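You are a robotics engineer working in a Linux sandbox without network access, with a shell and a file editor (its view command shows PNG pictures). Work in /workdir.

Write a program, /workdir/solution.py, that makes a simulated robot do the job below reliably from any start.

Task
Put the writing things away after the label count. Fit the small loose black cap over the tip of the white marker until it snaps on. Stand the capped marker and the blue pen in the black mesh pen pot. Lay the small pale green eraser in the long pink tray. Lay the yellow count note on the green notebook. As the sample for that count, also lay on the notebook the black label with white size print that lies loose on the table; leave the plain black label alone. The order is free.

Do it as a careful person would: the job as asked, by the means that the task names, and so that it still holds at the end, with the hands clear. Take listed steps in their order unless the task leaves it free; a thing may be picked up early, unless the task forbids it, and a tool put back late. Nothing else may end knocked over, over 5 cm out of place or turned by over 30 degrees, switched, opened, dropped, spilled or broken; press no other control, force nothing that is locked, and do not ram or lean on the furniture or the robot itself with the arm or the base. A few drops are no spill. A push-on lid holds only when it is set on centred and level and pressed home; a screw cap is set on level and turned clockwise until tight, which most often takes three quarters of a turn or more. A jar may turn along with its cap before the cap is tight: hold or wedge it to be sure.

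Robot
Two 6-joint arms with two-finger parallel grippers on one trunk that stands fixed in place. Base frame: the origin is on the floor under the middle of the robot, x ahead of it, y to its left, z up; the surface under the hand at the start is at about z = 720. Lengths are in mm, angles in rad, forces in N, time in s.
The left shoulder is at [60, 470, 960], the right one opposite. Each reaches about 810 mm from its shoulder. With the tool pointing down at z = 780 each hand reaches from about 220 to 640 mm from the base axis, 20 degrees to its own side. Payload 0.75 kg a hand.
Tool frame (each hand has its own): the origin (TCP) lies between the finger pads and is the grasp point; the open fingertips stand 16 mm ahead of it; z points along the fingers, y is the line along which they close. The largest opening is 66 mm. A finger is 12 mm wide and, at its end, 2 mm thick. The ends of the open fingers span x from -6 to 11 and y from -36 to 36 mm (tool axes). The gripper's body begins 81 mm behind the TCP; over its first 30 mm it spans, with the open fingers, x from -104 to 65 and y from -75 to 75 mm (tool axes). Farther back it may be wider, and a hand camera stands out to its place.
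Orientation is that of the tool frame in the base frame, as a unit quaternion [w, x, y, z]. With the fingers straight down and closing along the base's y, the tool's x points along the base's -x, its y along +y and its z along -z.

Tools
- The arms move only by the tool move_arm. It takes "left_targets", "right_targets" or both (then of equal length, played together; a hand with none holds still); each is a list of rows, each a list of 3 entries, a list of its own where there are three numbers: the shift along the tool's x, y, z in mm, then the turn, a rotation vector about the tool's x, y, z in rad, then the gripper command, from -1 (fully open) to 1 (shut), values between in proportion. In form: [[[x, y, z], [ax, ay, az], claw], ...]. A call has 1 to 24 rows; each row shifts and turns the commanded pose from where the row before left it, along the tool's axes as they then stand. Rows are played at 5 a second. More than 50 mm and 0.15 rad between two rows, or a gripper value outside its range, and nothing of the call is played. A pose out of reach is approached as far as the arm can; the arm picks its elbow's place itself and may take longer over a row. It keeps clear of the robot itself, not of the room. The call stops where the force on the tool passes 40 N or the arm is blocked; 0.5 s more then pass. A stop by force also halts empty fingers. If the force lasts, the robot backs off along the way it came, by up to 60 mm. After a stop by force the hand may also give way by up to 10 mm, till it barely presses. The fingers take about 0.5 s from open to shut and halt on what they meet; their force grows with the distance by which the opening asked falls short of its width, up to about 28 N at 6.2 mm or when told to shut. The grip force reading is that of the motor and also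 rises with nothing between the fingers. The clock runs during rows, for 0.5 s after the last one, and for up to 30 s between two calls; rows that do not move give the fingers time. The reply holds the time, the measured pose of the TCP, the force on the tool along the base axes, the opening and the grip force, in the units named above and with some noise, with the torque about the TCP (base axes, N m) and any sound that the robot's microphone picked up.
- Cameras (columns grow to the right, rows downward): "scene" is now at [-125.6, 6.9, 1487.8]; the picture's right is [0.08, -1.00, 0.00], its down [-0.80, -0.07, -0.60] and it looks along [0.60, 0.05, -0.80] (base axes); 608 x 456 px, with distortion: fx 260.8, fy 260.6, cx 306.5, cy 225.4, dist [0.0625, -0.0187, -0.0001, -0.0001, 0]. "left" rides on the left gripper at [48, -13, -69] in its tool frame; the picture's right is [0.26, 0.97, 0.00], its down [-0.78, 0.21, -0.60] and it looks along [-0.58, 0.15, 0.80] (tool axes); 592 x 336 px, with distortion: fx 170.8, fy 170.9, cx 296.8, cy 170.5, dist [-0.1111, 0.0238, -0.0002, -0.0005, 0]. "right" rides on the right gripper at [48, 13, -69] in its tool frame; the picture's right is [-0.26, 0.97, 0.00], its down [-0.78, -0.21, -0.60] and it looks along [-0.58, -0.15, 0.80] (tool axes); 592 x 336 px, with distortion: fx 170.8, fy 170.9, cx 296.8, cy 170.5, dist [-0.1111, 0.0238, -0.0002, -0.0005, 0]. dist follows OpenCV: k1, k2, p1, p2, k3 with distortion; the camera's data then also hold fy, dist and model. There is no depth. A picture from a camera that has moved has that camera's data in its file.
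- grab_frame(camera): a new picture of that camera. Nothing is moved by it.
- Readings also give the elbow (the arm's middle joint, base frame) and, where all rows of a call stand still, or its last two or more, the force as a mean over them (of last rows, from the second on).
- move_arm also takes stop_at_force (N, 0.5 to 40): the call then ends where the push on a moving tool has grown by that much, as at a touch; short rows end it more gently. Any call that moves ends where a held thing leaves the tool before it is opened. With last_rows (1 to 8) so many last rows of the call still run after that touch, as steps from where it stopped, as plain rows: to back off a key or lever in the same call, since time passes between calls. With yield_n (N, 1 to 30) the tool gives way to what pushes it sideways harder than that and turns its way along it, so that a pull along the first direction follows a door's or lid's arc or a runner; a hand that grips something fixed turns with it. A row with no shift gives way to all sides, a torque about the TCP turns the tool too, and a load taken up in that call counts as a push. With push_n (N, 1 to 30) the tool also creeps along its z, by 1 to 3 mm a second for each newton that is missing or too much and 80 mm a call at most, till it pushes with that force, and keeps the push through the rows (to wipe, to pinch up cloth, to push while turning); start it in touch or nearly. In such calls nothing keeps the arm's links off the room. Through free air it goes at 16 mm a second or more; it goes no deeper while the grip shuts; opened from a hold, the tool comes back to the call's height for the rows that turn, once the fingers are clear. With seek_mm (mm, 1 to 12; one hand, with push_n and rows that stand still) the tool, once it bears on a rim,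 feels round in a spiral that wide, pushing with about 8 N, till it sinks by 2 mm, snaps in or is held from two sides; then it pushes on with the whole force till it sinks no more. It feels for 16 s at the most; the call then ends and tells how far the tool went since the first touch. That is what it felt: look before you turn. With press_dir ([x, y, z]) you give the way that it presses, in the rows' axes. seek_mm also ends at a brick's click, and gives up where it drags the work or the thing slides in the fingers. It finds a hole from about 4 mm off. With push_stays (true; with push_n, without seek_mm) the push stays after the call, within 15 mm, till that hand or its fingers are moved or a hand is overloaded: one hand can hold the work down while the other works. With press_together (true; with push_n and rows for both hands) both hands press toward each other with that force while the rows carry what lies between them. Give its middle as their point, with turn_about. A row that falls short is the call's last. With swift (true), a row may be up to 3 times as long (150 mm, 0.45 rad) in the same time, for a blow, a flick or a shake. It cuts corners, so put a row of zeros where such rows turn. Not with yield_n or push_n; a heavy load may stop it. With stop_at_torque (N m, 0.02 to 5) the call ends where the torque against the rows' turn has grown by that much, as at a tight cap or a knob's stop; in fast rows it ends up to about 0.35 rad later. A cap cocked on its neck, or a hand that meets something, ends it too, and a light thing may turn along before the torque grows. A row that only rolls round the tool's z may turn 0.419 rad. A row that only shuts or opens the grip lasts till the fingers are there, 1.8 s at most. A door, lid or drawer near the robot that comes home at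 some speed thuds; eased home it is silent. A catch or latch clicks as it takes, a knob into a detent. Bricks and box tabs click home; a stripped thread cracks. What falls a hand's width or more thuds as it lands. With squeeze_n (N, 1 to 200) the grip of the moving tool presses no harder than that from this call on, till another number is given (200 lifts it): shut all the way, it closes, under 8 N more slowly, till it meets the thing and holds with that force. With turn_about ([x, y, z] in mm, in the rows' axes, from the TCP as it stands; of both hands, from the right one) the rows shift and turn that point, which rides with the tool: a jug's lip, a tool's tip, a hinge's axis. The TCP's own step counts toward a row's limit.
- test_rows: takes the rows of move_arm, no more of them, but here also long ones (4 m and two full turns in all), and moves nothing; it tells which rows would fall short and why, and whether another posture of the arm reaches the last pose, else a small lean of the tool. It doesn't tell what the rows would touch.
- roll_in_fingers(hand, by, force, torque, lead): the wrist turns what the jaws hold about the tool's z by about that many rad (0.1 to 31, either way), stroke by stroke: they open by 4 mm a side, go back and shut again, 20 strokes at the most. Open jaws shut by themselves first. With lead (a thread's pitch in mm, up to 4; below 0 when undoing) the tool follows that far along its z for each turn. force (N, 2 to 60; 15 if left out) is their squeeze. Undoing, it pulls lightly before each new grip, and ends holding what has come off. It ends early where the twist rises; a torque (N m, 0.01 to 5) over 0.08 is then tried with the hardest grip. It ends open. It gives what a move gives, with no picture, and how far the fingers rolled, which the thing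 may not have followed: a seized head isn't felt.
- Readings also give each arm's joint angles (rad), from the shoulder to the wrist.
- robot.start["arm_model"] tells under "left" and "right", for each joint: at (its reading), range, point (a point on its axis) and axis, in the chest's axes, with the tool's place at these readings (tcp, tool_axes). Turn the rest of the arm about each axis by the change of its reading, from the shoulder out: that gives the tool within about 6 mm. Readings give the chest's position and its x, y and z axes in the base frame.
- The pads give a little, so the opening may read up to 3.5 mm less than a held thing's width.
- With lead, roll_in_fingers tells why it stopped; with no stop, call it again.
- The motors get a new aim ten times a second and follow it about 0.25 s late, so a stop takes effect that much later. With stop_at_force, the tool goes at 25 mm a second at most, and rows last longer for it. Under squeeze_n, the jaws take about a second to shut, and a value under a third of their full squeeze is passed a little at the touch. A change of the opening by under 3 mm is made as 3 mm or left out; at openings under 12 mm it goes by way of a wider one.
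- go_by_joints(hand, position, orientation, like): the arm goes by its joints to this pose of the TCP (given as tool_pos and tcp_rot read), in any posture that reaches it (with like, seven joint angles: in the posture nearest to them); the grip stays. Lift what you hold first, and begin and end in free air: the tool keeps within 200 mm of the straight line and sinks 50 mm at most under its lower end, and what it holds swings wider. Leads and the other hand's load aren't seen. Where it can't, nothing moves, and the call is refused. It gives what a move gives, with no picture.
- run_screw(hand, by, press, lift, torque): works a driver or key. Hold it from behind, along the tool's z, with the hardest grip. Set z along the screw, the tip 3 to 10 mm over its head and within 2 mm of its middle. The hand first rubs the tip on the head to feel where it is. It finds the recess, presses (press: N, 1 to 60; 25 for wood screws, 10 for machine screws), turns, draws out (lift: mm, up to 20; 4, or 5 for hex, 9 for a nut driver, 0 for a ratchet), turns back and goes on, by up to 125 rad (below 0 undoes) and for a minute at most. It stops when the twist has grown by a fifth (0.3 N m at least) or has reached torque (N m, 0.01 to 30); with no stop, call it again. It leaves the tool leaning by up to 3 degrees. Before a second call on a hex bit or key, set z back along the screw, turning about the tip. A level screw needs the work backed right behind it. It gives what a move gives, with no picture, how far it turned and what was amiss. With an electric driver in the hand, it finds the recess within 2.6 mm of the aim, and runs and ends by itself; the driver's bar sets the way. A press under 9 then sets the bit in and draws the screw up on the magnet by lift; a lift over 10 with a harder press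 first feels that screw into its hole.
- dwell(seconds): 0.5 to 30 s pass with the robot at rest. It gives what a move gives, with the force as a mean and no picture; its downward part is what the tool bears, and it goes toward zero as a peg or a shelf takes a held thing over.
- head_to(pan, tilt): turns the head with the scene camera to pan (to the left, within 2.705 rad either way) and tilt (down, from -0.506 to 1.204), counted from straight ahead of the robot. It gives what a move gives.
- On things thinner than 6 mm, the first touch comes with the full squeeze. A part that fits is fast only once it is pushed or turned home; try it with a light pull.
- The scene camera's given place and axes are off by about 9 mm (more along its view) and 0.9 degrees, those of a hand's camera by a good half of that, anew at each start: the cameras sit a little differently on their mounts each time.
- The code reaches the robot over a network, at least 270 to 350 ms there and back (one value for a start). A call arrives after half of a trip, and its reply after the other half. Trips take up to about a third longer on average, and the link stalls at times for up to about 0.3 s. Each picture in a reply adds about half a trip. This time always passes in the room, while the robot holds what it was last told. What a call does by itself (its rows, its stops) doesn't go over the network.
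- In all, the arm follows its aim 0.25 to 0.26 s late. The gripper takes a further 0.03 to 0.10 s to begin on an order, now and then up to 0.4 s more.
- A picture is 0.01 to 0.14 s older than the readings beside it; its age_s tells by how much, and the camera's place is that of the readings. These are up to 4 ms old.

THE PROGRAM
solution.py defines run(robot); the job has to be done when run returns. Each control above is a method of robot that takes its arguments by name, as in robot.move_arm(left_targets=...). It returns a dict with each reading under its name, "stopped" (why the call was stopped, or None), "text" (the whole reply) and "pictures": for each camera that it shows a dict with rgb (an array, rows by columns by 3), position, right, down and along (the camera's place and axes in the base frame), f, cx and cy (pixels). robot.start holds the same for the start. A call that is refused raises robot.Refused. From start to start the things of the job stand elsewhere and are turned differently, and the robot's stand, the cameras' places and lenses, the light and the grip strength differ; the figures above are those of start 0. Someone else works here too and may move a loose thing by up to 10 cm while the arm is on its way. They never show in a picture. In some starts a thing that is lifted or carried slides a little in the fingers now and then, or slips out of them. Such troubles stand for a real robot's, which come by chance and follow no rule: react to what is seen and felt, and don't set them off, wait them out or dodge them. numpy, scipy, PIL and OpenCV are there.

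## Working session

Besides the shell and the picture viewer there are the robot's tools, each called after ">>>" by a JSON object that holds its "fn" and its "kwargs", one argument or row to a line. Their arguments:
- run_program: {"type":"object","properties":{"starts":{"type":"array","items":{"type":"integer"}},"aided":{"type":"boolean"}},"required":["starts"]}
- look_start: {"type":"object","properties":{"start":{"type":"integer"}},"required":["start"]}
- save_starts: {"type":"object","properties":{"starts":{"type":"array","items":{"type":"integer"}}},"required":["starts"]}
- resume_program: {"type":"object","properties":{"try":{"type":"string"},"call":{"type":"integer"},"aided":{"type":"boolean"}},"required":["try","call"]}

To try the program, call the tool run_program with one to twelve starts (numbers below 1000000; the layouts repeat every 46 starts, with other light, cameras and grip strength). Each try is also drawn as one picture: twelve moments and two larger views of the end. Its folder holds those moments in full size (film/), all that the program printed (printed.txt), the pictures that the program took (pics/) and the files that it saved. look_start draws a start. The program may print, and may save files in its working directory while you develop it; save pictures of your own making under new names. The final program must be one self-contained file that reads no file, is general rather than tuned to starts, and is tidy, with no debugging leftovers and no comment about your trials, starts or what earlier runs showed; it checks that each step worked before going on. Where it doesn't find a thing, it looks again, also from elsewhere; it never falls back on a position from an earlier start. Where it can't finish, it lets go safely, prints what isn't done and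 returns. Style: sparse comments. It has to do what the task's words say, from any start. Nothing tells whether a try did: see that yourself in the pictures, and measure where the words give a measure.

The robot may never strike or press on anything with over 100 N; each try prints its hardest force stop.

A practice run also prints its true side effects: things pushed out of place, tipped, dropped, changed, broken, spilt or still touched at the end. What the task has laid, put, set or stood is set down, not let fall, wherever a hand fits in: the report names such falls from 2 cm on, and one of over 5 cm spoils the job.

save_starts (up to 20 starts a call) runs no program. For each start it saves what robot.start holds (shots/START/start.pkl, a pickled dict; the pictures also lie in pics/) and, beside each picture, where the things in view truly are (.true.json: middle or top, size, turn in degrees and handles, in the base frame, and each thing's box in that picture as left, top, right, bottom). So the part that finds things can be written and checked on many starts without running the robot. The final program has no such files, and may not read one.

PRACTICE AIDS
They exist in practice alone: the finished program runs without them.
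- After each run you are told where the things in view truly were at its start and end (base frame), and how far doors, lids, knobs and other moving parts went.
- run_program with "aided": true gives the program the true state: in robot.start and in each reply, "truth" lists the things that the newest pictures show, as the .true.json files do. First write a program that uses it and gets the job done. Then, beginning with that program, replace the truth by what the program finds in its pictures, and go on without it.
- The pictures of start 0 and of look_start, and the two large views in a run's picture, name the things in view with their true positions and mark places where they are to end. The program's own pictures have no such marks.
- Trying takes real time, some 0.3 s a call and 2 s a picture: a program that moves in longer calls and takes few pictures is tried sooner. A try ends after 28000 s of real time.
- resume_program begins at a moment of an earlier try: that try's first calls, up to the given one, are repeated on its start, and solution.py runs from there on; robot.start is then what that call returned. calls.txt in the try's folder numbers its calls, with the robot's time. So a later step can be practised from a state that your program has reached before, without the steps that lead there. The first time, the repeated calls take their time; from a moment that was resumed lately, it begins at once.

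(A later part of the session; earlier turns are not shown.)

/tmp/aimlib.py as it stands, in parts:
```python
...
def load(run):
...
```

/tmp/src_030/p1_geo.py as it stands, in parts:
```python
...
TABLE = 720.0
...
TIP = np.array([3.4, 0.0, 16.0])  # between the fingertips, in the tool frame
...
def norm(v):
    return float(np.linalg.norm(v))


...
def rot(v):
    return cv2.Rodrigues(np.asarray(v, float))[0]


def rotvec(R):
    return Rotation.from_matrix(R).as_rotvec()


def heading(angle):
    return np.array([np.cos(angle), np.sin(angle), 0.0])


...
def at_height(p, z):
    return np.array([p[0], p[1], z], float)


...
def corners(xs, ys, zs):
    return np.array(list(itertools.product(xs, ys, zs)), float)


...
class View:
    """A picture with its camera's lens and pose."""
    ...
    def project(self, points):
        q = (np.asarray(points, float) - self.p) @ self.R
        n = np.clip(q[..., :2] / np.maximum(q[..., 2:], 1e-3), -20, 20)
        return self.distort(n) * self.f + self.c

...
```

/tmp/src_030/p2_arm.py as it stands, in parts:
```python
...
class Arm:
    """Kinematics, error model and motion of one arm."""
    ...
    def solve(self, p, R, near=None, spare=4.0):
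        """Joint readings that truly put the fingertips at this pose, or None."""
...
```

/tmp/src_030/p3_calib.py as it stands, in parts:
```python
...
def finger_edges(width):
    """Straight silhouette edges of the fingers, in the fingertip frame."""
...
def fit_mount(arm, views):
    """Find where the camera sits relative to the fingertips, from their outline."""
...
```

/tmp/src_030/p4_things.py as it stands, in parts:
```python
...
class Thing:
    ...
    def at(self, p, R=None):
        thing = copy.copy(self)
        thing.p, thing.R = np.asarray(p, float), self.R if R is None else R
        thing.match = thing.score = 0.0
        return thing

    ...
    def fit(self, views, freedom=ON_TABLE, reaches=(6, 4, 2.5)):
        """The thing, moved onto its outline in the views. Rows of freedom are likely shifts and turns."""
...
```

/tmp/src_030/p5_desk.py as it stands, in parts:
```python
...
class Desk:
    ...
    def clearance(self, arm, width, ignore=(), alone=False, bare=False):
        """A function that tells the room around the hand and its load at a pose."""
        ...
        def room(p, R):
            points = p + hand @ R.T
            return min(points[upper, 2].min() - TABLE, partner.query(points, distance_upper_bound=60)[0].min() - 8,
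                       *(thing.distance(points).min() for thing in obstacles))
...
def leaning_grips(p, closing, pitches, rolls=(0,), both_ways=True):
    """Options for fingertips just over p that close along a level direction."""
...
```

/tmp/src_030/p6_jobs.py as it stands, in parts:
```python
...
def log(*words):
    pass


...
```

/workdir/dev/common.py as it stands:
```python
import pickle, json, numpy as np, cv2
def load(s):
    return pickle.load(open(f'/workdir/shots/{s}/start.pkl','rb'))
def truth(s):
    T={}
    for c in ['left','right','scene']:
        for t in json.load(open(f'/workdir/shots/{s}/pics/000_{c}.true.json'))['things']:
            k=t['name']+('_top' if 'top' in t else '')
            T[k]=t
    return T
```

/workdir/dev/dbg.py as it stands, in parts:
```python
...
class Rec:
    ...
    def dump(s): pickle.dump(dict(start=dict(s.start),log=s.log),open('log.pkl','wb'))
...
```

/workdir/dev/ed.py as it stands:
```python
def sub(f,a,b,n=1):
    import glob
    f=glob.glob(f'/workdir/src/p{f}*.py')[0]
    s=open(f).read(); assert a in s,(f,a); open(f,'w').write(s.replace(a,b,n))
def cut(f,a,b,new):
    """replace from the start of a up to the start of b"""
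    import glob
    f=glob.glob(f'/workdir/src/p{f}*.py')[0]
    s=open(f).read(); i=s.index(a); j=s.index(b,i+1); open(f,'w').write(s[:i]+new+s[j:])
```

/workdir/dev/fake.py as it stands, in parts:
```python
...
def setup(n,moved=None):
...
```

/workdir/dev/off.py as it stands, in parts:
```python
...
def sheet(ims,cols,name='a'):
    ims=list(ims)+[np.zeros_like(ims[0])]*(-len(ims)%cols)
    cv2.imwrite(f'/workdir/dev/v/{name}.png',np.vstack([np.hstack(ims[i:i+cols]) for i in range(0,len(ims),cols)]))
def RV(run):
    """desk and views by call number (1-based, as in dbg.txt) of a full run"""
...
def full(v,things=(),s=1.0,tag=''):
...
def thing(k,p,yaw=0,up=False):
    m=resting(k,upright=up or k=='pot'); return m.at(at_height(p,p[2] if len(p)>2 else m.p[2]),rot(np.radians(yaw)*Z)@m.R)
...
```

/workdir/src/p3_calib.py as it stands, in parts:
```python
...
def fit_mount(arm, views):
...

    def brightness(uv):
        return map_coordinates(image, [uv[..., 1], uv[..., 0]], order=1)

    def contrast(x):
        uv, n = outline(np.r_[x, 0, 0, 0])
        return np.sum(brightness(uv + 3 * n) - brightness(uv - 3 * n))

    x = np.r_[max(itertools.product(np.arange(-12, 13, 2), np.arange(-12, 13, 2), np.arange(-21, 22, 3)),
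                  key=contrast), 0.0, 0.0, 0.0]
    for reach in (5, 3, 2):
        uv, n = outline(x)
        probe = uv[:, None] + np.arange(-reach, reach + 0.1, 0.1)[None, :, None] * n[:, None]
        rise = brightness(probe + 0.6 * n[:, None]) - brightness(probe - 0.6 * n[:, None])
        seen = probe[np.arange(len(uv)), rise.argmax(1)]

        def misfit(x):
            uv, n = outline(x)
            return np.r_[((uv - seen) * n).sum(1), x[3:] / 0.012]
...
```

```bash
cd /workdir; sed -n 1,56p runs/030_start77/dbg.txt | cut -c1-200; sed -n 98,250p runs/030_start77/dbg.txt | grep -v " in 0\|true.*DONE\|take_stock" | cut -c1-200
```

```text
[38|83] calib [   0.9 2161. ]
[38|83] take_stock
[38|83]  bare, capped 0.91 0.73
[38|83]    notebook [349.6 249.6 726.5] yaw 111 up 0 m 0.85 true [355.0, 244.0, 726.0] 
[38|83]    tray [ 526.9 -281.8  725.5] yaw 91 up 0 m 0.77 true [525.0, -285.0, 725.0] 
[38|83]    pot [ 309.1 -215.5  769. ] yaw 0 up 90 m 0.68 true [308.0, -218.0, 769.0] 
[38|83]    marker [463.1   2.1 726.7] yaw 0 up 0 m 0.91 true [464.0, -1.0, 727.0] 
[38|83]    label [459.2 -96.4 720.3] yaw 21 up 0 m 0.93 true [460.0, -100.0, 721.0] 
[38|83]    pen [335.1  60.1 724.8] yaw 171 up 0 m 0.86 true [338.0, 57.0, 725.0] 
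[38|83]    note [498.6  13.5 720.3] yaw 19 up 0 m 0.84 true [500.0, 10.0, 720.0] 
[38|83]    eraser [ 330.4 -354.9  723.5] yaw 90 up 0 m 0.65 true [330.0, -357.0, 723.0] 
[38|83]    cap [ 338.9 -127.3  736.5] yaw 0 up 90 m 0.81 true [339.0, -130.0, 736.0] 
[38|83] job eraser
[38|83] pick right eraser
[40|0]  refind 2.1 eraser [ 332.3 -354.6  723.5] yaw 92 up 0 m 0.82 true [330.0, -357.0, 723.0]
[47|126]  lowered right p [ 332.5 -353.8  722. ] lean 1 w 31.8 g 0.1 F [-7.1 -3.4  5.3] miss [0.2 0.8 0.3]
[50|131]  holding right False 0.0
[53|136]  missed eraser
[55|0]  refind 0.09 eraser [ 332.3 -354.6  723.5] yaw 91 up 0 m 0.81 true [330.0, -357.0, 723.0]
[60|146]  lowered right p [ 332.  -354.9  721.7] lean 0 w 31.8 g 0.0 F [-3.  -2.1  3.9] miss [-0.3 -0.4  0. ]
[63|151]  holding right False 0.0
[66|156]  missed eraser
[68|0]  refind 0.28 eraser [ 332.4 -354.4  723.5] yaw 92 up 0 m 0.77 true [330.0, -357.0, 723.0]
[71|164]  lowered right p [ 332.1 -354.9  721. ] lean 10 w 31.8 g 0.0 F [-2.5 -1.   4.9] miss [-0.3  0.7 -1.6]
[74|168]  holding right False 0.0
[77|173]  missed eraser
[77|173]  !! pick Trouble the eraser wasn't gripped
[77|173] recover
[79|176] take_stock
[113|262]  bare, capped 0.92 0.72
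[113|262]    notebook [349.7 249.5 726.5] yaw 111 up 0 m 0.85 true [355.0, 244.0, 726.0] 
[113|262]    tray [ 526.1 -282.2  725.5] yaw 91 up 0 m 0.74 true [525.0, -285.0, 725.0] 
[113|262]    pot [ 309.4 -216.2  769. ] yaw 0 up 90 m 0.71 true [308.0, -218.0, 769.0] 
[113|262]    marker [463.3   1.9 726.7] yaw 0 up 0 m 0.92 true [464.0, -1.0, 727.0] 
[113|262]    label [459.6 -96.2 720.3] yaw 22 up 0 m 0.89 true [460.0, -100.0, 721.0] 
[113|262]    pen [336.3  60.  724.8] yaw 170 up 0 m 0.90 true [338.0, 57.0, 725.0] 
[113|262]    note [499.1  13.2 720.3] yaw 20 up 0 m 0.84 true [500.0, 10.0, 720.0] 
[113|262]    cap [ 339.3 -127.4  736.5] yaw 0 up 90 m 0.80 true [339.0, -130.0, 736.0] 
[113|262]    eraser [ 331.2 -357.1  723.5] yaw 89 up 0 m 0.81 true [330.0, -357.0, 723.0] 
[113|262] job eraser
[113|262] pick right eraser
[115|0]  refind 2.88 eraser [ 332.4 -354.7  723.5] yaw 91 up 0 m 0.80 true [330.0, -357.0, 723.0]
[121|289]  lowered right p [ 333.  -354.   720.9] lean 0 w 31.8 g 0.0 F [-4.3 -1.1  3.1] miss [ 0.6  0.7 -0.8]
[124|294]  holding right False 0.0
[127|298]  missed eraser
[129|0]  refind 0.09 eraser [ 332.3 -354.6  723.5] yaw 92 up 0 m 0.80 true [330.0, -357.0, 723.0]
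[134|308]  lowered right p [ 332.6 -354.5  720. ] lean 0 w 31.8 g 0.1 F [2.8 2.5 5. ] miss [ 0.2  0.2 -1.7]
[137|313]  holding right False 0.0
[140|318]  missed eraser
[142|0]  refind 0.07 eraser [ 332.3 -354.6  723.5] yaw 92 up 0 m 0.80 true [330.0, -357.0, 723.0]
[146|327]  lowered right p [ 332.3 -354.6  720.7] lean 0 w 31.8 g 0.1 F [-1.6 -1.8  6.8] miss [-0. -0. -1.]
[149|332]  holding right False 0.0
[152|337]  missed eraser
[152|337]  !! pick Trouble the eraser wasn't gripped
[152|337] recover
[154|340] take_stock
[264|598] job capped marker
[264|598] pick left marker
[267|0]  refind 0.37 marker [463.4   2.  726.7] yaw 0 up 0 m 0.91 true [464.0, -1.0, 727.0]
[269|624]  lowered left p [484.    1.7 725. ] lean 21 w 30.0 g 0.1 F [-12.9  15.9   7.4] miss [-0.2 -0.5  0.1]
[273|630]  holding left True 11.8
[273|630] picked left p [484.3   2.5 753.1] lean 22 w 11.8 g 33.1 F [ 14.8 -20.5  -8.7]
[273|630] pick right cap
[277|0]  refind 1.0 cap [ 339.6 -126.8  736.5] yaw 0 up 90 m 0.73 true [339.0, -130.0, 736.0]
[284|655]  lowered right p [ 340.  -126.2  737.6] lean 24 w 34.0 g 0.2 F [-12.1 -12.8   3. ] miss [ 0.4  0.6 -0.4]
[287|660]  holding right True 11.5
[287|660] picked right p [ 341.8 -126.3  767.1] lean 24 w 11.5 g 33.7 F [10.7 12.6 -6.8]
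[287|660] try_cap
[287|660]  meet
[291|0]   sight left 0.75 in hand [-18.5  -0.2 -10.4] [0.947, -0.008, 0.321] marker [373.3  67.2 812.2] yaw -89 up 47 m 0.00 true [376.0, 63.0, 811.0]
[298|0]  holding left True 11.8
[298|0]  holding right True 11.1
[298|0]  both 0.64 [ 1.8 -1.6 -4.2]
[298|0]  aimed [-20.3  -3.   -7.6] [91.8  1.5 39.6] [ 1.2 -0.   7.4] [ 48.6   0.  -87.4]
[298|0]  slide_cap_on
[315|712]  slide_cap_on
[332|735]  slide_cap_on
[353|762]  push 4 -0.01 1.11 False
[354|764]  push 7 -0.91 0.39 True
[355|766] withdraw
[357|770] hand_over
[357|770]  meet
[359|777]   !! meet Blocked the hands find no place to meet
[359|777]  withdraw
[361|780]  !! hand_over Blocked the hands find no place to meet
[361|780] recover
[362|782]  holding left True 11.8
[362|782]  set_down left capped marker
[370|803]  set left p [473.6 157.7 783.8] lean 25 w 22.9 g 0.0 F [ 10.7 -10.6  -8.5]
[406|894]  bare, capped 0.77 0.86
[406|894]    notebook [349.6 249.6 726.5] yaw 111 up 0 m 0.86 true [355.0, 244.0, 726.0] 
[406|894]    tray [ 526.1 -282.2  725.5] yaw 91 up 0 m 0.73 true [525.0, -285.0, 725.0] 
[406|894]    pot [ 309.5 -216.3  769. ] yaw 0 up 90 m 0.70 true [308.0, -218.0, 769.0] 
[406|894]    pen [336.3  60.2 724.8] yaw 170 up 0 m 0.87 true [338.0, 57.0, 725.0] 
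[406|894]    note [499.   12.7 720.3] yaw 22 up 0 m 0.97 true [500.0, 9.0, 721.0] 
[406|894]    eraser [ 331.2 -356.8  723.5] yaw 91 up 0 m 0.79 true [330.0, -357.0, 723.0] 
[406|894]    capped marker [456.6 146.  727. ] yaw 30 up 0 m 0.86 true [459.0, 142.0, 727.0] 
[406|894] job pen
[406|894] pick left pen
[409|0]  refind 1.45 pen [335.2  60.9 724.8] yaw 170 up 0 m 0.79 true [338.0, 57.0, 725.0]
[413|918]  lowered left p [310.8  65.4 721.5] lean 0 w 25.9 g 0.0 F [-2.8  4.2  3. ] miss [ 0.3  0.4 -0.2]
[417|925]  holding left True 10.7
[417|925] picked left p [309.3  67.5 750.2] lean 0 w 10.7 g 33.1 F [  7.3 -11.9  -8.4]
[417|925] hand_over
[417|925]  meet
[419|0]   sight left 0.79 in hand [-23.3  -1.  -11.1] [0.977, 0.056, 0.208] pen [376.9  75.  813.2] yaw -94 up 33 m 0.00 true [380.0, 69.0, 806.0]
[425|0]  sight left 0.67 in hand [-25.3   0.3  -2.8] [0.999, 0.024, 0.024] pen [376.1  71.3 807.4] yaw -92 up 44 m 0.00 true [380.0, 70.0, 807.0]
[429|0]  sight left 0.63 in hand [-25.3   0.9  -0.8] [1.0, 0.009, -0.025] pen [375.8  69.9 806.5] yaw -91 up 47 m 0.00 true [380.0, 70.0, 808.0]
[435|955]  holding right True 8.1
[435|955]  holding left True 10.4
[435|955]  withdraw
[439|0] sight right 0.76 in hand [ 1.9  2.6 47.8] [-0.022, -0.043, -0.999] pen [375.4  70.6 809.2] yaw -90 up 44 m 0.00 true [380.0, 71.0, 810.0]
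[440|965] set_down right pen
[441|968]  STOP right stopped in row 9 (right hand): the held thing left the tool; the commanded pose is now the measured one
[441|968]  !! set_down Trouble the right arm stopped: stopped in row 9 (right hand): the held thing left the tool; the commanded pose is now the measured one
[441|968] recover
[441|968]  holding right False 0.0
[478|1058]  bare, capped 0.82 0.87
[478|1058]    notebook [349.9 249.  726.5] yaw 111 up 0 m 0.91 true [355.0, 244.0, 726.0] 
[478|1058]    tray [ 526.3 -282.1  725.5] yaw 90 up 0 m 0.77 true [525.0, -285.0, 725.0] 
[478|1058]    pot [ 308.6 -216.8  769. ] yaw 0 up 90 m 0.70 true [308.0, -218.0, 769.0] 
[478|1058]    note [498.9  13.3 720.3] yaw 22 up 0 m 0.97 true [500.0, 9.0, 721.0] 
[478|1058]    eraser [ 331.5 -354.8  723.5] yaw 91 up 0 m 0.62 true [330.0, -357.0, 723.0] 
[478|1058]    capped marker [456.3 145.3 727. ] yaw 30 up 0 m 0.87 true [459.0, 142.0, 727.0] 
[478|1058]    pen [290.5  63.1 724.8] yaw -86 up 0 m 0.90 true [292.0, 62.0, 726.0] 
[478|1058] job pen
[478|1058] pick left pen
[481|0]  refind 0.68 pen [289.9  63.2 724.8] yaw -86 up 0 m 0.85 true [292.0, 62.0, 726.0]
[486|1085]  lowered left p [291.9  36.8 721.5] lean 10 w 26.3 g 0.1 F [ 0.4 -1.1  5.6] miss [ 0.3 -0.2 -1.1]
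[489|1090]  holding left True 11.5
[489|1090] picked left p [293.4  34.3 755. ] lean 11 w 11.5 g 32.5 F [  6.4 -10.   -8.8]
[489|1090] hand_over
[489|1090]  meet
[491|0]   sight left 0.82 in hand [-26.2   0.2  -1.1] [0.999, -0.034, 0.028] pen [398.8  53.2 835.9] yaw -58 up 62 m 0.00 true [401.0, 57.0, 840.0]
[499|0]  sight left 0.65 in hand [-25.6  -0.7  -4.3] [0.987, -0.002, 0.162] pen [399.4  56.4 840.2] yaw -66 up 55 m 0.00 true [402.0, 58.0, 843.0]
[504|0]  sight left 0.65 in hand [-25.7  -1.   -5.2] [0.987, 0.0, 0.159] pen [399.7  57.3 841.6] yaw -66 up 55 m 0.00 true [402.0, 58.0, 843.0]
[507|1122]  holding right False 3.3
[507|1122]  withdraw
[509|1126]  !! hand_over Trouble the pen wasn't handed over
[509|1126] recover
[510|1127]  holding left True 11.5
[510|1127]  set_down left pen
[518|1143]  set left p [298.1 -12.9 777.8] lean 10 w 22.2 g 0.1 F [-0.1 -0.9 -8.2]
[555|1241]  bare, capped 0.81 0.86
[555|1241]    notebook [350.1 249.6 726.5] yaw 112 up 0 m 0.91 true [355.0, 244.0, 726.0] 
[555|1241]    tray [ 526.7 -281.6  725.5] yaw 91 up 0 m 0.80 true [525.0, -285.0, 725.0] 
[555|1241]    pot [ 309.2 -216.1  769. ] yaw 0 up 90 m 0.72 true [308.0, -218.0, 769.0] 
[555|1241]    note [499.4  12.6 720.3] yaw 22 up 0 m 0.97 true [500.0, 9.0, 721.0] 
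[555|1241]    eraser [ 331.  -355.4  723.5] yaw 89 up 0 m 0.80 true [330.0, -357.0, 723.0] 
[555|1241]    capped marker [456.9 145.5 727. ] yaw 30 up 0 m 0.86 true [459.0, 142.0, 727.0] 
[555|1241]    pen [309.8  10.  724.8] yaw -116 up 0 m 0.91 true [310.0, 9.0, 725.0] 
```

```bash
cd /workdir; cat > /tmp/mnt.py <<'E'
import sys; sys.path.insert(0,'/workdir/dev')
from off import *
for run in sorted(glob.glob('runs/02[56]_*')+glob.glob('runs/030_*')):
    c=pickle.load(open(run+'/cal.pkl','rb')); s=run[5:]
    for side,sg in(('left',-1),('right',1)):
        e,(p,R)=c[side]; s+=f' | {p-(np.array([48,13*sg,-69])-TIP)} tool {e[12:15]}'
    print(s)
E
python3 /tmp/mnt.py
python3 - <<'E'
import sys; sys.path.insert(0,'/workdir/dev')
from off import *
ims=[]
for run in('030_start77','030_start76'):
    d,V=RV(run); own=[v for i,v in V.items() if i<=38 and v.cam=='right']; a=d.right
    im=np.mean([v.rgb for v in own],0).astype(np.uint8)[...,::-1]
    g=np.mean([v.rgb[..., 0].astype(np.float32) - 0.5 * v.rgb[..., 2] for v in own], 0)
    lens=View(d.robot.start['pictures']['right']); lens.p,lens.R=a.mount
    for src_ in (im,cv2.cvtColor(np.uint8(np.clip(g*1.6,0,255)),cv2.COLOR_GRAY2BGR)):
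        o=cv2.resize(src_,None,fx=1.5,fy=1.5,interpolation=cv2.INTER_CUBIC)
        for e,s in finger_edges(np.mean([v.width for v in own])):
            for p in lens.project(e): cv2.circle(o,tuple(np.int32(((p+.5)*1.5-.5)*8)),8,(0,255,0),-1,shift=3)
        ims.append(o)
    print([v.width for v in own])
sheet(ims,2)
E
```

```text
025_start53 | [-6.2 -1.2 -1. ] tool [-0.4 -0.9 -0.4] | [  3.   -3.3 -11. ] tool [ 0.2  0.5 -0.9]
025_start54 | [2.6 2.3 6.3] tool [ 0.9  0.3 -0.2] | [ 5.5  4.2 -3.3] tool [0.3 0.4 0.2]
025_start57 | [-1.2 -1.3  1.5] tool [ 0.7  0.6 -0.5] | [ 1.  -4.3 -2. ] tool [-0.3  0.7 -0.9]
025_start58 | [0.1 2.2 4.8] tool [ 1.1  0.7 -0.6] | [-3.2 -6.7 -1.6] tool [-0.2  0.6 -1. ]
025_start59 | [-4.2 -1.3  2.6] tool [ 0.6  0.1 -0.9] | [ 8.   5.6 -2.4] tool [ 0.2  0.4 -0.2]
025_start62 | [ 3.6  2.7 -6.1] tool [ 1.   1.3 -0.8] | [ 2.9  6.  -4. ] tool [-0.3  0.3 -0.3]
025_start67 | [-0.7  0.3 10.9] tool [ 0.5  0.1 -0.9] | [ 4.5 -0.2 -0.9] tool [ 0.5  1.  -0.7]
025_start75 | [ 4.   3.8 -1.9] tool [ 1.2  0.3 -0.6] | [0.6 4.2 1.9] tool [ 0.3  0.7 -0.9]
026_start47 | [-0.2 -3.3 -2.1] tool [ 0.8  0.7 -1.4] | [-0.5 -2.9  1.6] tool [ 0.1  0.2 -0.7]
026_start49 | [ 1.7 -3.5 -4.2] tool [ 1.2  0.1 -0.9] | [ 2.9  2.5 -5.5] tool [-0.2  0.5 -1. ]
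026_start51 | [-0.5  1.9 -7.6] tool [ 0.1  1.1 -1.1] | [ 0.6 -1.5 -7. ] tool [ 0.2  0.2 -1. ]
026_start52 | [ 1.9 -1.4 -9.9] tool [-0.5  0.2 -0.5] | [ 3.6 -0.3 -8. ] tool [ 0.3  0.6 -0.9]
026_start56 | [-2.5 -2.7 -1.8] tool [ 0.8  1.2 -0.8] | [-5.1  0.4  9.7] tool [-0.1  0.3 -0.4]
026_start60 | [-1.2 -0.3 -7.4] tool [-0.9 -0.  -1.3] | [-7.7 -2.   2.5] tool [ 0.   0.3 -0.7]
026_start63 | [-0.2  3.3  3.8] tool [-1.   1.1 -0.7] | [-3.8  3.6  2. ] tool [ 0.3  0.4 -0.1]
026_start64 | [ 3.6 -0.4 -8.2] tool [ 0.5  1.4 -0.5] | [-4.8  1.3 -1.3] tool [-0.   0.3 -0.6]
026_start65 | [-2.8  0.3  0.3] tool [ 0.9  0.8 -0.8] | [-3.6 -2.4  3.8] tool [ 0.   0.5 -1.3]
026_start68 | [-3.  -1.6 -1.2] tool [ 0.4 -0.2 -1.4] | [-7.2 -1.9  9. ] tool [ 0.5  0.6 -0.8]
030_start46 | [-3.6  0.5 -3.5] tool [ 0.9  0.3 -1.4] | [-0.3  1.2  3.5] tool [ 0.1  0.3 -0.6]
030_start48 | [ 0.8 -3.6  0.2] tool [ 0.6  1.3 -0.6] | [ 1.9 -2.5 -2.9] tool [ 0.1  0.3 -0.1]
030_start55 | [ 2.6 -1.9 -5. ] tool [ 0.2  1.3 -0.7] | [ 8.7  2.1 -2.7] tool [ 0.1  0.4 -1.4]
030_start66 | [-5.9  3.8  8.1] tool [ 1.1  0.7 -0.6] | [-3.5 -7.2 12.4] tool [-0.1  0.6 -0.5]
030_start70 | [-6.4  0.9  1.3] tool [ 0.4 -0.7 -0.7] | [-1.6  0.4 -5.5] tool [ 0.   0.6 -0.7]
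030_start71 | [ 2.6  5.4 -6.6] tool [-0.3 -0.2 -0.3] | [ 5.7  3.7 -9. ] tool [-0.   0.4 -0.4]
030_start73 | [ 0.5  0.  -1. ] tool [ 0.4 -0.1 -1. ] | [ 3.7 -2.  -0.4] tool [-0.1  0.6 -0.5]
030_start74 | [ 5.9  1.6 -8.2] tool [ 0.7  0.2 -0.8] | [ 9.4 -2.3 -6.2] tool [ 0.1  0.8 -1. ]
030_start76 | [-7.8  0.6  6.9] tool [-0.6 -0.1 -0.8] | [-5.2  3.2 -3.4] tool [ 0.6  0.5 -0.8]
030_start77 | [-4.2 -5.3  1. ] tool [ 0.9  1.1 -0.2] | [-13.3  -9.    2.2] tool [-2.6  3.7  4.5]
[65.9, 65.9, 65.9, 65.9, 65.9, 65.9, 65.9]
[66.1, 66.1, 66.1, 66.1, 66.1, 66.1, 66.1]
```

View /workdir/dev/v/a.png

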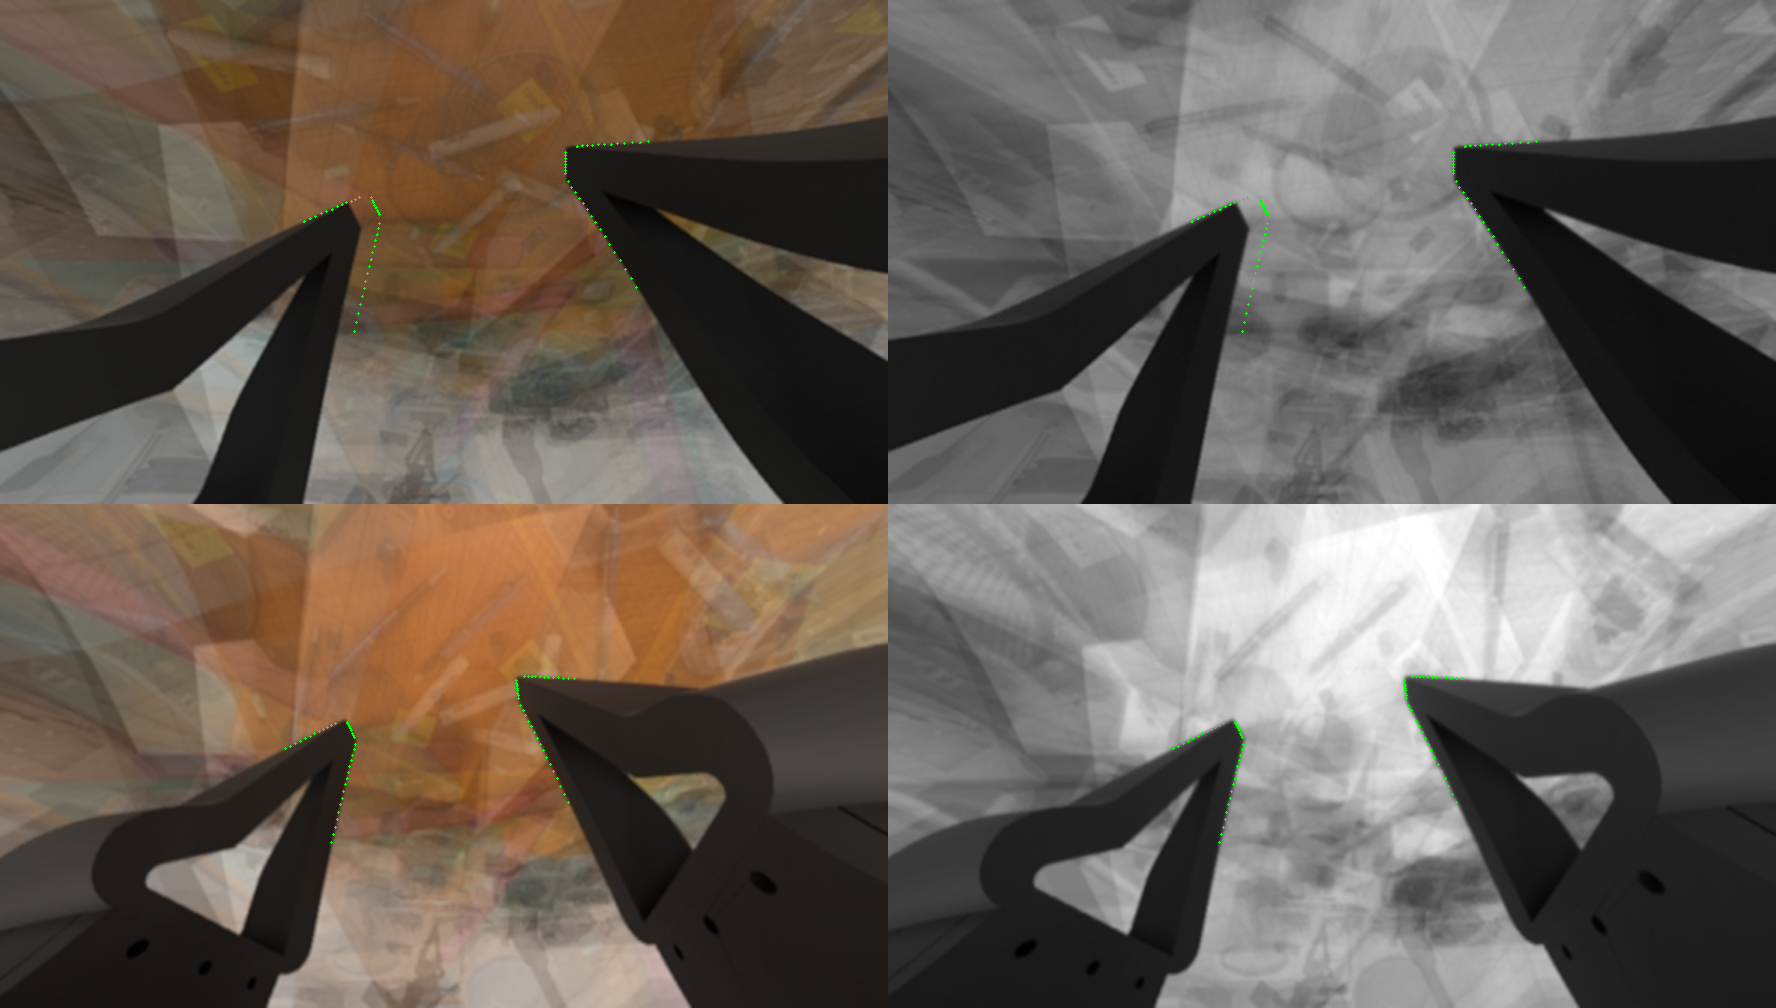

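```bash
cd /workdir; cat > /tmp/mdata.py <<'E'
import sys; sys.path.insert(0,'/workdir/dev')
from off import *
out=[]
for run in sorted(glob.glob('runs/02[1-6]_*')+glob.glob('runs/030_*')):
    if not os.path.exists(run+'/log.pkl') or not os.path.exists(run+'/cal.pkl'): continue
    D=pickle.load(open(run+'/log.pkl','rb')); c=pickle.load(open(run+'/cal.pkl','rb'))
    for side in('left','right'):
        ims=[rep['pictures'][side]['rgb'] for n,kw,rep in D['log'][:40] if n=='grab_frame' and kw['camera']==side][:7]
        w=[rep[side+'_grip_width'] for n,kw,rep in D['log'][3:38] if side+'_grip_width' in rep]
        if len(ims)==7: out.append((run[5:],side,ims,np.mean(w[-5:]),{k:v for k,v in D['start'].items() if k!='truth'},c[side][1]))
pickle.dump(out,open('/tmp/mdata.pkl','wb')); print(len(out))
E
python3 /tmp/mdata.py; cat > /tmp/m2.py <<'E'
import sys; sys.path.insert(0,'/workdir/dev')
from off import *
class R:
    def __init__(s,st): s.start=st
class Vw:
    def __init__(s,rgb,w): s.rgb,s.width=rgb,w
X_=[]
for run,side,ims,w,st,old in pickle.load(open('/tmp/mdata.pkl','rb')):
    a=Arm(R(st),side); t=time.time(); r=fit_mount(a,[Vw(i,w) for i in ims]); g=a.given_mount[0]-TIP
    X_.append(a.mount[0]-g)
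    if norm(a.mount[0]-old[0])>0.5 or '77' in run or len(sys.argv)>1: print(run,side,'given',a.given_mount[0],'old-given',old[0]-g,'new-given',a.mount[0]-g,np.degrees(rotvec(a.mount[1]@a.given_mount[1].T)),r,round(time.time()-t,1))
X_=np.array(X_); print(X_.mean(0),X_.std(0),X_.min(0),X_.max(0))
E
OMP_NUM_THREADS=1 python3 /tmp/m2.py
```

```text
68
030_start77 left given [ 48.4 -12.2 -69.3] old-given [-4.6 -6.1  1.3] new-given [-4.6 -6.1  1.3] [-0.4 -0.5 -0. ] None 1.3
030_start77 right given [ 47.8  12.5 -69.4] old-given [-13.2  -8.5   2.6] new-given [-13.2  -8.5   2.6] [ 1.8  0.6 -0.3] None 1.4
[-0.   0.1 -0.5] [4.6 3.4 5.6] [-13.2  -8.5 -11.1] [ 9.6  8.7 12.6]
```

```bash
cd /workdir; python3 - <<'E'
import sys; sys.path.insert(0,'/workdir/dev')
from ed import *
sub(3,"""    x = np.r_[max(itertools.product(np.arange(-12, 13, 2), np.arange(-12, 13, 2), np.arange(-21, 22, 3)),
                  key=contrast), 0.0, 0.0, 0.0]
""","""    x = np.r_[max(corners(range(-22, 23, 2), range(-20, 21, 2), range(-27, 28, 3)), key=contrast), 0.0, 0.0, 0.0]
""")
E
OMP_NUM_THREADS=1 python3 /tmp/m2.py
```

```text
030_start77 left given [ 48.4 -12.2 -69.3] old-given [-4.6 -6.1  1.3] new-given [-4.6 -6.1  1.3] [-0.4 -0.5 -0. ] None 4.6
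030_start77 right given [ 47.8  12.5 -69.4] old-given [-13.2  -8.5   2.6] new-given [-14.9  -7.3  13. ] [ 0.2 -0.4 -0.1] None 4.7
[-0.   0.1 -0.4] [4.6 3.4 5.9] [-14.9  -7.3 -11.1] [ 9.6  8.7 13. ]
```

```bash
cd /workdir; grep -n -i "eraser\|^\S* job" runs/030_start48/dbg.txt | cut -c1-150 | head -40 | grep -v "pick "; grep -n -i "eraser\|^\S* job" runs/030_start76/dbg.txt | cut -c1-150 | head -40| grep -v "pick "; sed -n 1,12p runs/030_start74/dbg.txt | cut -c1-120
cat > /tmp/er.py <<'E'
import sys; sys.path.insert(0,'/workdir/dev')
from fake import *
def case(n,p,yaw):
    d=setup(n); e=d.things['eraser']; d.things['eraser']=e=e.at(at_height(p,e.p[2]),rot(np.radians(yaw)*Z)); return d,e
d,e=case(28,(202.5,-264.5),53)
a=d.right; room=d.clearance(a,32,['eraser'],alone=True); out=[]
for yaw in range(0,360,10):
  for pitch in range(-60,61,5):
    for roll in(0,8,-8,15,-15,25,-25):
        (c,p,R),=leaning_grips(at_height(e.p,TABLE+1.7),heading(np.radians(yaw)),[pitch],[roll],False)
        g=room(p,R)
        if g>0:
            g2=min(g,room(p+22*Z,R),room(p+45*Z,R)); q=a.solve(p,R)
            out.append((round(g2,1),round(g,1),yaw,pitch,roll,q is not None))
out.sort(reverse=True); print(len(out)); print(*[o for o in out if o[-1]][:25],sep='\n'); print(out[:8])
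E
cd dev; OMP_NUM_THREADS=1 python3 /tmp/er.py
```

```text
10:[38|86]    eraser [ 320.5 -122.1  723.5] yaw 113 up 0 m 0.82 true [325.0, -122.0, 723.0] 
13:[38|86] job eraser
15:[41|0]  refind 0.62 eraser [ 320.  -122.1  723.5] yaw 112 up 0 m 0.80 true [325.0, -122.0, 723.0]
19:[49|134] set_down right eraser
23:[58|149] confirm eraser
24:[59|0] confirmed eraser [ 475.8 -129.2  727.5] yaw 91 up 0 m 0.77 true [480.0, -131.0, 727.0]
35:[94|238]    eraser [328.5 277.  736.5] yaw 79 up 0 m 0.78 true [480.0, -131.0, 727.0] 
36:[94|238] job eraser
56:[129|339]    eraser [ 476.3 -130.2  727.5] yaw 99 up 0 m 0.72 true [480.0, -131.0, 727.0] DONE
57:[129|339] job label
85:[208|520]    eraser [ 476.  -130.3  727.5] yaw 98 up 0 m 0.74 true [480.0, -131.0, 727.0] DONE
87:[208|520] job capped marker
145:[327|777]    eraser [ 476.8 -130.7  727.5] yaw 95 up 0 m 0.73 true [480.0, -131.0, 727.0] DONE
148:[327|777] job pen
181:[423|989]    eraser [ 477.1 -130.4  727.5] yaw 94 up 0 m 0.74 true [480.0, -131.0, 727.0] DONE
184:[423|989] job note
206:[481|1131]    eraser [328.5 277.7 736.5] yaw 79 up 0 m 0.78 true [480.0, -131.0, 727.0] 
207:[481|1131] job eraser
222:[516|1232]    eraser [328.7 277.6 736.5] yaw 78 up 0 m 0.79 true [480.0, -131.0, 727.0] 
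227:[516|1232] job eraser
242:[551|1332]    eraser [ 476.5 -130.5  727.5] yaw 99 up 0 m 0.72 true [480.0, -131.0, 727.0] DONE
12:[38|82]    eraser [ 452.  -337.5  723.5] yaw -13 up 0 m 0.67 true [454.0, -336.0, 723.0] 
13:[38|82] job eraser
15:[41|0]  refind 2.44 eraser [ 451.1 -335.7  723.5] yaw -9 up 0 m 0.58 true [454.0, -336.0, 723.0]
19:[50|132] set_down right eraser
23:[58|152] confirm eraser
24:[59|0] confirmed eraser [ 525.4 -314.7  727.5] yaw 89 up 0 m 0.74 true [527.0, -315.0, 727.0]
35:[93|236]    eraser [340.9 313.3 736.5] yaw 33 up 0 m 0.63 true [527.0, -315.0, 727.0] 
36:[93|236] job eraser
56:[128|332]    eraser [ 523.7 -317.4  727.5] yaw 98 up 0 m 0.78 true [527.0, -315.0, 727.0] DONE
57:[128|332] job label
86:[203|504]    eraser [341.  313.6 736.5] yaw 31 up 0 m 0.67 true [527.0, -315.0, 727.0] 
87:[203|504] job capped marker
155:[339|783]    eraser [340.6 313.8 736.5] yaw 32 up 0 m 0.65 true [527.0, -315.0, 727.0] 
158:[339|783] job pen
191:[432|977]    eraser [ 523.8 -316.3  727.5] yaw 102 up 0 m 0.78 true [527.0, -315.0, 727.0] DONE
195:[432|977] job note
223:[503|1145]    eraser [340.7 313.9 736.5] yaw 32 up 0 m 0.57 true [527.0, -315.0, 727.0] 
224:[503|1145] job eraser
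239:[538|1243]    eraser [340.9 313.5 736.5] yaw 32 up 0 m 0.65 true [527.0, -315.0, 727.0] 
244:[538|1243] job eraser
259:[573|1339]    eraser [ 524.3 -317.7  727.5] yaw 101 up 0 m 0.77 true [527.0, -315.0, 727.0] DONE
[38|85] calib [   0.9 2758. ]
[38|85] take_stock
[38|85]  bare, capped 0.93 0.73
[38|85]    notebook [311.9 279.3 726.5] yaw 45 up 0 m 0.83 true [308.0, 279.0, 726.0] 
[38|85]    tray [ 471.4 -289.5  725.5] yaw 89 up 0 m 0.78 true [475.0, -285.0, 725.0] 
[38|85]    pot [ 347.8 -224.3  769. ] yaw 0 up 90 m 0.72 true [352.0, -221.0, 769.0] 
[38|85]    marker [413.   -4.4 726.7] yaw -1 up 0 m 0.93 true [414.0, -1.0, 727.0] 
[38|85]    pen [355.3  81.7 724.8] yaw 160 up 0 m 0.91 true [356.0, 83.0, 725.0] 
[38|85]    label [ 407.6 -102.9  720.3] yaw 20 up 0 m 0.93 true [410.0, -100.0, 721.0] 
[38|85]    note [448.9   6.2 720.3] yaw 18 up 0 m 0.83 true [450.0, 10.0, 720.0] 
[38|85]    eraser [ 247.  -187.8  723.5] yaw 44 up 0 m 0.73 true [251.0, -186.0, 723.0] 
[38|85]    cap [ 286.5 -131.8  736.5] yaw 0 up 90 m 0.83 true [289.0, -130.0, 736.0] 
21
(np.float64(3.3), np.float64(3.3), 250, -35, 0, True)
(np.float64(2.1), np.float64(2.1), 240, -50, 15, True)
(np.float64(2.1), np.float64(2.1), 80, 35, -15, True)
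(np.float64(1.7), np.float64(1.7), 220, -50, -15, True)
(np.float64(0.9), np.float64(0.9), 210, -45, -25, True)
(np.float64(0.8), np.float64(0.8), 230, -50, 0, True)
(np.float64(0.3), np.float64(0.3), 300, -25, 15, True)
(np.float64(0.3), np.float64(0.3), 270, -40, 25, True)
(np.float64(0.3), np.float64(0.3), 250, -30, 0, True)
(np.float64(0.1), np.float64(0.1), 240, -40, 0, True)
(np.float64(0.1), np.float64(0.1), 230, -50, -8, True)
(np.float64(0.0), np.float64(0.0), 240, -30, -8, True)
[(np.float64(5.5), np.float64(5.5), 250, -45, 15, False), (np.float64(4.9), np.float64(4.9), 240, -50, 8, False), (np.float64(3.5), np.float64(3.5), 260, -40, 15, False), (np.float64(3.5), np.float64(3.5), 240, -45, 8, False), (np.float64(3.4), np.float64(3.4), 250, -40, 8, False), (np.float64(3.3), np.float64(3.3), 250, -35, 0, True), (np.float64(2.4), np.float64(2.4), 250, -35, 8, False), (np.float64(2.1), np.float64(2.1), 250, -50, 15, False)]
```

```bash
cd /workdir; grep -H "refind" runs/02[1-6]_*/dbg.txt runs/030_*/dbg.txt | awk '{ if ($3+0>25) print }' | sed 's/runs\///; s/\/dbg.txt//' | cut -c1-150; python3 - <<'E'
import pickle,glob,numpy as np,os
np.set_printoptions(precision=0,suppress=True)
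for run in sorted(glob.glob('/workdir/runs/02[1-6]_*')+glob.glob('/workdir/runs/030_*')):
    if not os.path.exists(run+'/log.pkl'): continue
    D=pickle.load(open(run+'/log.pkl','rb')); T={}; near={}
    for i,(n,kw,rep) in enumerate(D['log']):
        if 'left_tool_pos' in rep:
            for k,t in T.items():
                if min(np.linalg.norm(np.array(rep[s+'_tool_pos'])-t) for s in('left','right'))<(45 if 'pen' not in k else 60): near[k]=1
        for t in rep.get('truth') or []:
            k=t['name']
            if 'centre' in t and k in('eraser','pen','marker pen','marker cap','count note','lone size label','pen pot','notebook','long pink tray'):
                c=np.array(t['centre'])
                if k in T and not near.get(k) and np.linalg.norm(c-T[k])>15 and abs(c[2]-T[k][2])<3 and c[2]<775: print(run[-11:],i,k,T[k],c,int(np.linalg.norm(c-T[k])))
                if k in T and np.linalg.norm(c-T[k])>15: near[k]=near.get(k)
                T[k]=c
E
```

```text
021_start15:[283|0]  refind 62.19 notebook [292.3 221.6 726.5] yaw 44 up 0 m 0.76 true [290.0, 219.0, 726.0]
025_start54:[477|0]  refind 212.07 notebook [328.5 180.7 726.5] yaw 9 up 0 m 0.51 true [392.0, 226.0, 726.0]
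025_start54:[479|0]  refind 130.65 notebook [390.7 227.1 726.5] yaw 99 up 0 m 0.60 true [392.0, 226.0, 726.0]
026_start60:[40|0]  refind 54.85 eraser [ 397.4 -277.7  723.5] yaw 154 up 0 m 0.53 true [397.0, -279.0, 723.0]
026_start60:[552|0]  refind 96.83 capped marker [376.6  39.1 727. ] yaw 62 up 0 m 0.71 true [364.0, 15.0, 727.0]
026_start60:[555|0]  refind 96.7 capped marker [364.9  16.2 727. ] yaw -118 up 0 m 0.71 true [364.0, 15.0, 727.0]
026_start60:[558|0]  refind 97.94 capped marker [377.2  40.2 727. ] yaw 62 up 0 m 0.72 true [364.0, 15.0, 727.0]
026_start60:[561|0]  refind 99.5 capped marker [364.3  14.7 727. ] yaw -118 up 0 m 0.72 true [364.0, 15.0, 727.0]
026_start60:[601|0]  refind 97.07 capped marker [376.7  39.6 727. ] yaw 62 up 0 m 0.69 true [364.0, 15.0, 727.0]
026_start60:[604|0]  refind 98.65 capped marker [364.3  14.9 727. ] yaw -119 up 0 m 0.73 true [364.0, 15.0, 727.0]
026_start60:[607|0]  refind 98.24 capped marker [376.7  39.2 727. ] yaw 62 up 0 m 0.71 true [364.0, 15.0, 727.0]
026_start60:[610|0]  refind 98.3 capped marker [364.2  14.9 727. ] yaw -119 up 0 m 0.73 true [364.0, 15.0, 727.0]
026_start60:[650|0]  refind 98.95 capped marker [364.3  14.7 727. ] yaw -119 up 0 m 0.71 true [364.0, 15.0, 727.0]
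026_start60:[653|0]  refind 99.33 capped marker [377.  40. 727.] yaw 62 up 0 m 0.71 true [364.0, 15.0, 727.0]
026_start60:[656|0]  refind 96.85 capped marker [365.4  16.9 727. ] yaw -118 up 0 m 0.69 true [364.0, 15.0, 727.0]
026_start60:[659|0]  refind 96.27 capped marker [376.8  39.5 727. ] yaw 62 up 0 m 0.69 true [364.0, 15.0, 727.0]
026_start60:[699|0]  refind 98.52 capped marker [364.3  15.2 727. ] yaw -119 up 0 m 0.72 true [364.0, 15.0, 727.0]
026_start60:[702|0]  refind 97.57 capped marker [376.4  38.8 727. ] yaw 62 up 0 m 0.72 true [364.0, 15.0, 727.0]
026_start60:[705|0]  refind 97.73 capped marker [364.5  14.9 727. ] yaw -119 up 0 m 0.72 true [364.0, 15.0, 727.0]
026_start60:[708|0]  refind 98.4 capped marker [376.6  39.5 727. ] yaw 62 up 0 m 0.71 true [364.0, 15.0, 727.0]
026_start60:[748|0]  refind 100.06 capped marker [363.6  13.5 727. ] yaw -119 up 0 m 0.71 true [364.0, 15.0, 727.0]
026_start60:[751|0]  refind 100.01 capped marker [376.5  39.5 727. ] yaw 62 up 0 m 0.70 true [364.0, 15.0, 727.0]
026_start60:[754|0]  refind 98.27 capped marker [364.2  15.2 727. ] yaw -119 up 0 m 0.73 true [364.0, 15.0, 727.0]
026_start60:[757|0]  refind 98.61 capped marker [376.5  39.9 727. ] yaw 62 up 0 m 0.71 true [364.0, 15.0, 727.0]
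026_start60:[797|0]  refind 97.52 capped marker [376.6  39.6 727. ] yaw 62 up 0 m 0.71 true [364.0, 15.0, 727.0]
026_start60:[800|0]  refind 99.29 capped marker [363.8  14.4 727. ] yaw -119 up 0 m 0.73 true [364.0, 15.0, 727.0]
026_start60:[803|0]  refind 99.5 capped marker [376.8  39.7 727. ] yaw 62 up 0 m 0.70 true [364.0, 15.0, 727.0]
026_start60:[806|0]  refind 98.38 capped marker [364.3  15.3 727. ] yaw -118 up 0 m 0.73 true [364.0, 15.0, 727.0]
026_start60:[846|0]  refind 97.54 capped marker [376.8  40.  727. ] yaw 62 up 0 m 0.71 true [364.0, 15.0, 727.0]
026_start60:[849|0]  refind 98.84 capped marker [364.2  15.1 727. ] yaw -118 up 0 m 0.72 true [364.0, 15.0, 727.0]
026_start60:[852|0]  refind 97.95 capped marker [376.6  39.1 727. ] yaw 62 up 0 m 0.68 true [364.0, 15.0, 727.0]
026_start60:[855|0]  refind 95.88 capped marker [365.5  16.8 727. ] yaw -118 up 0 m 0.70 true [364.0, 15.0, 727.0]
026_start60:[895|0]  refind 98.18 capped marker [377.2  40.4 727. ] yaw 62 up 0 m 0.72 true [364.0, 15.0, 727.0]
026_start60:[898|0]  refind 99.53 capped marker [364.3  14.9 727. ] yaw -119 up 0 m 0.72 true [364.0, 15.0, 727.0]
026_start60:[901|0]  refind 98.58 capped marker [376.6  39.6 727. ] yaw 62 up 0 m 0.70 true [364.0, 15.0, 727.0]
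026_start60:[904|0]  refind 98.83 capped marker [364.   14.8 727. ] yaw -119 up 0 m 0.73 true [364.0, 15.0, 727.0]
030_start66:[342|0]  refind 113.13 pen [ 231.1 -160.4  724.8] yaw 97 up 0 m 0.86 true [227.0, -117.0, 725.0]
030_start66:[344|0]  refind 114.22 pen [ 226.2 -117.4  724.8] yaw -83 up 0 m 0.73 true [227.0, -117.0, 725.0]
030_start66:[346|0]  refind 114.27 pen [ 231.4 -160.4  724.8] yaw 97 up 0 m 0.87 true [227.0, -117.0, 725.0]
030_start66:[348|0]  refind 113.97 pen [ 226.2 -117.8  724.8] yaw -83 up 0 m 0.71 true [227.0, -117.0, 725.0]
030_start66:[388|0]  refind 112.44 pen [ 231.3 -160.2  724.8] yaw 97 up 0 m 0.85 true [227.0, -117.0, 725.0]
030_start66:[390|0]  refind 113.73 pen [ 226.  -117.9  724.8] yaw -83 up 0 m 0.70 true [227.0, -117.0, 725.0]
030_start66:[392|0]  refind 113.96 pen [ 231.8 -160.4  724.8] yaw 97 up 0 m 0.90 true [227.0, -117.0, 725.0]
030_start66:[394|0]  refind 114.0 pen [ 226.3 -117.8  724.8] yaw -83 up 0 m 0.73 true [227.0, -117.0, 725.0]
030_start66:[510|0]  refind 113.18 pen [ 231.4 -160.   724.8] yaw 97 up 0 m 0.85 true [227.0, -117.0, 725.0]
030_start66:[512|0]  refind 113.47 pen [ 226.3 -117.9  724.8] yaw -83 up 0 m 0.72 true [227.0, -117.0, 725.0]
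030_start74:[40|0]  refind 89.5 eraser [ 202.5 -263.9  723.5] yaw 57 up 0 m 0.61 true [206.0, -264.0, 723.0]
025_start54 475 notebook [436. 301. 726.] [392. 226. 726.] 86
026_start47 362 pen pot [ 291. -198.  769.] [ 307. -201.  769.] 16
026_start60 38 eraser [ 346. -282.  723.] [ 397. -279.  723.] 51
030_start74 38 eraser [ 251. -186.  723.] [ 242. -202.  724.] 18
030_start74 39 eraser [ 242. -202.  724.] [ 206. -264.  723.] 71
```

```bash
cd /workdir; sed -n '/^\[340/,/^\[350/p' runs/030_start66/dbg.txt | cut -c1-160 | head -30;  sed -n '/^\[508/,/^\[530/p' runs/030_start66/dbg.txt | cut -c1-160 | head -30; python3 - <<'E'
import sys; sys.path.insert(0,'/workdir/dev')
from off import *
d,V=RV('030_start66'); ims=[]
a=thing('pen',(226.2,-117.4),-83); b=thing('pen',(231.1,-160.4),97)
for k in(342,344):
    v=V[k]
    for t in(a,b):
        f=t.fit([v]); ims.append(full(v,[f],1.5,str(k)))
sheet(ims,2)
E
```

```text
(no output)
```

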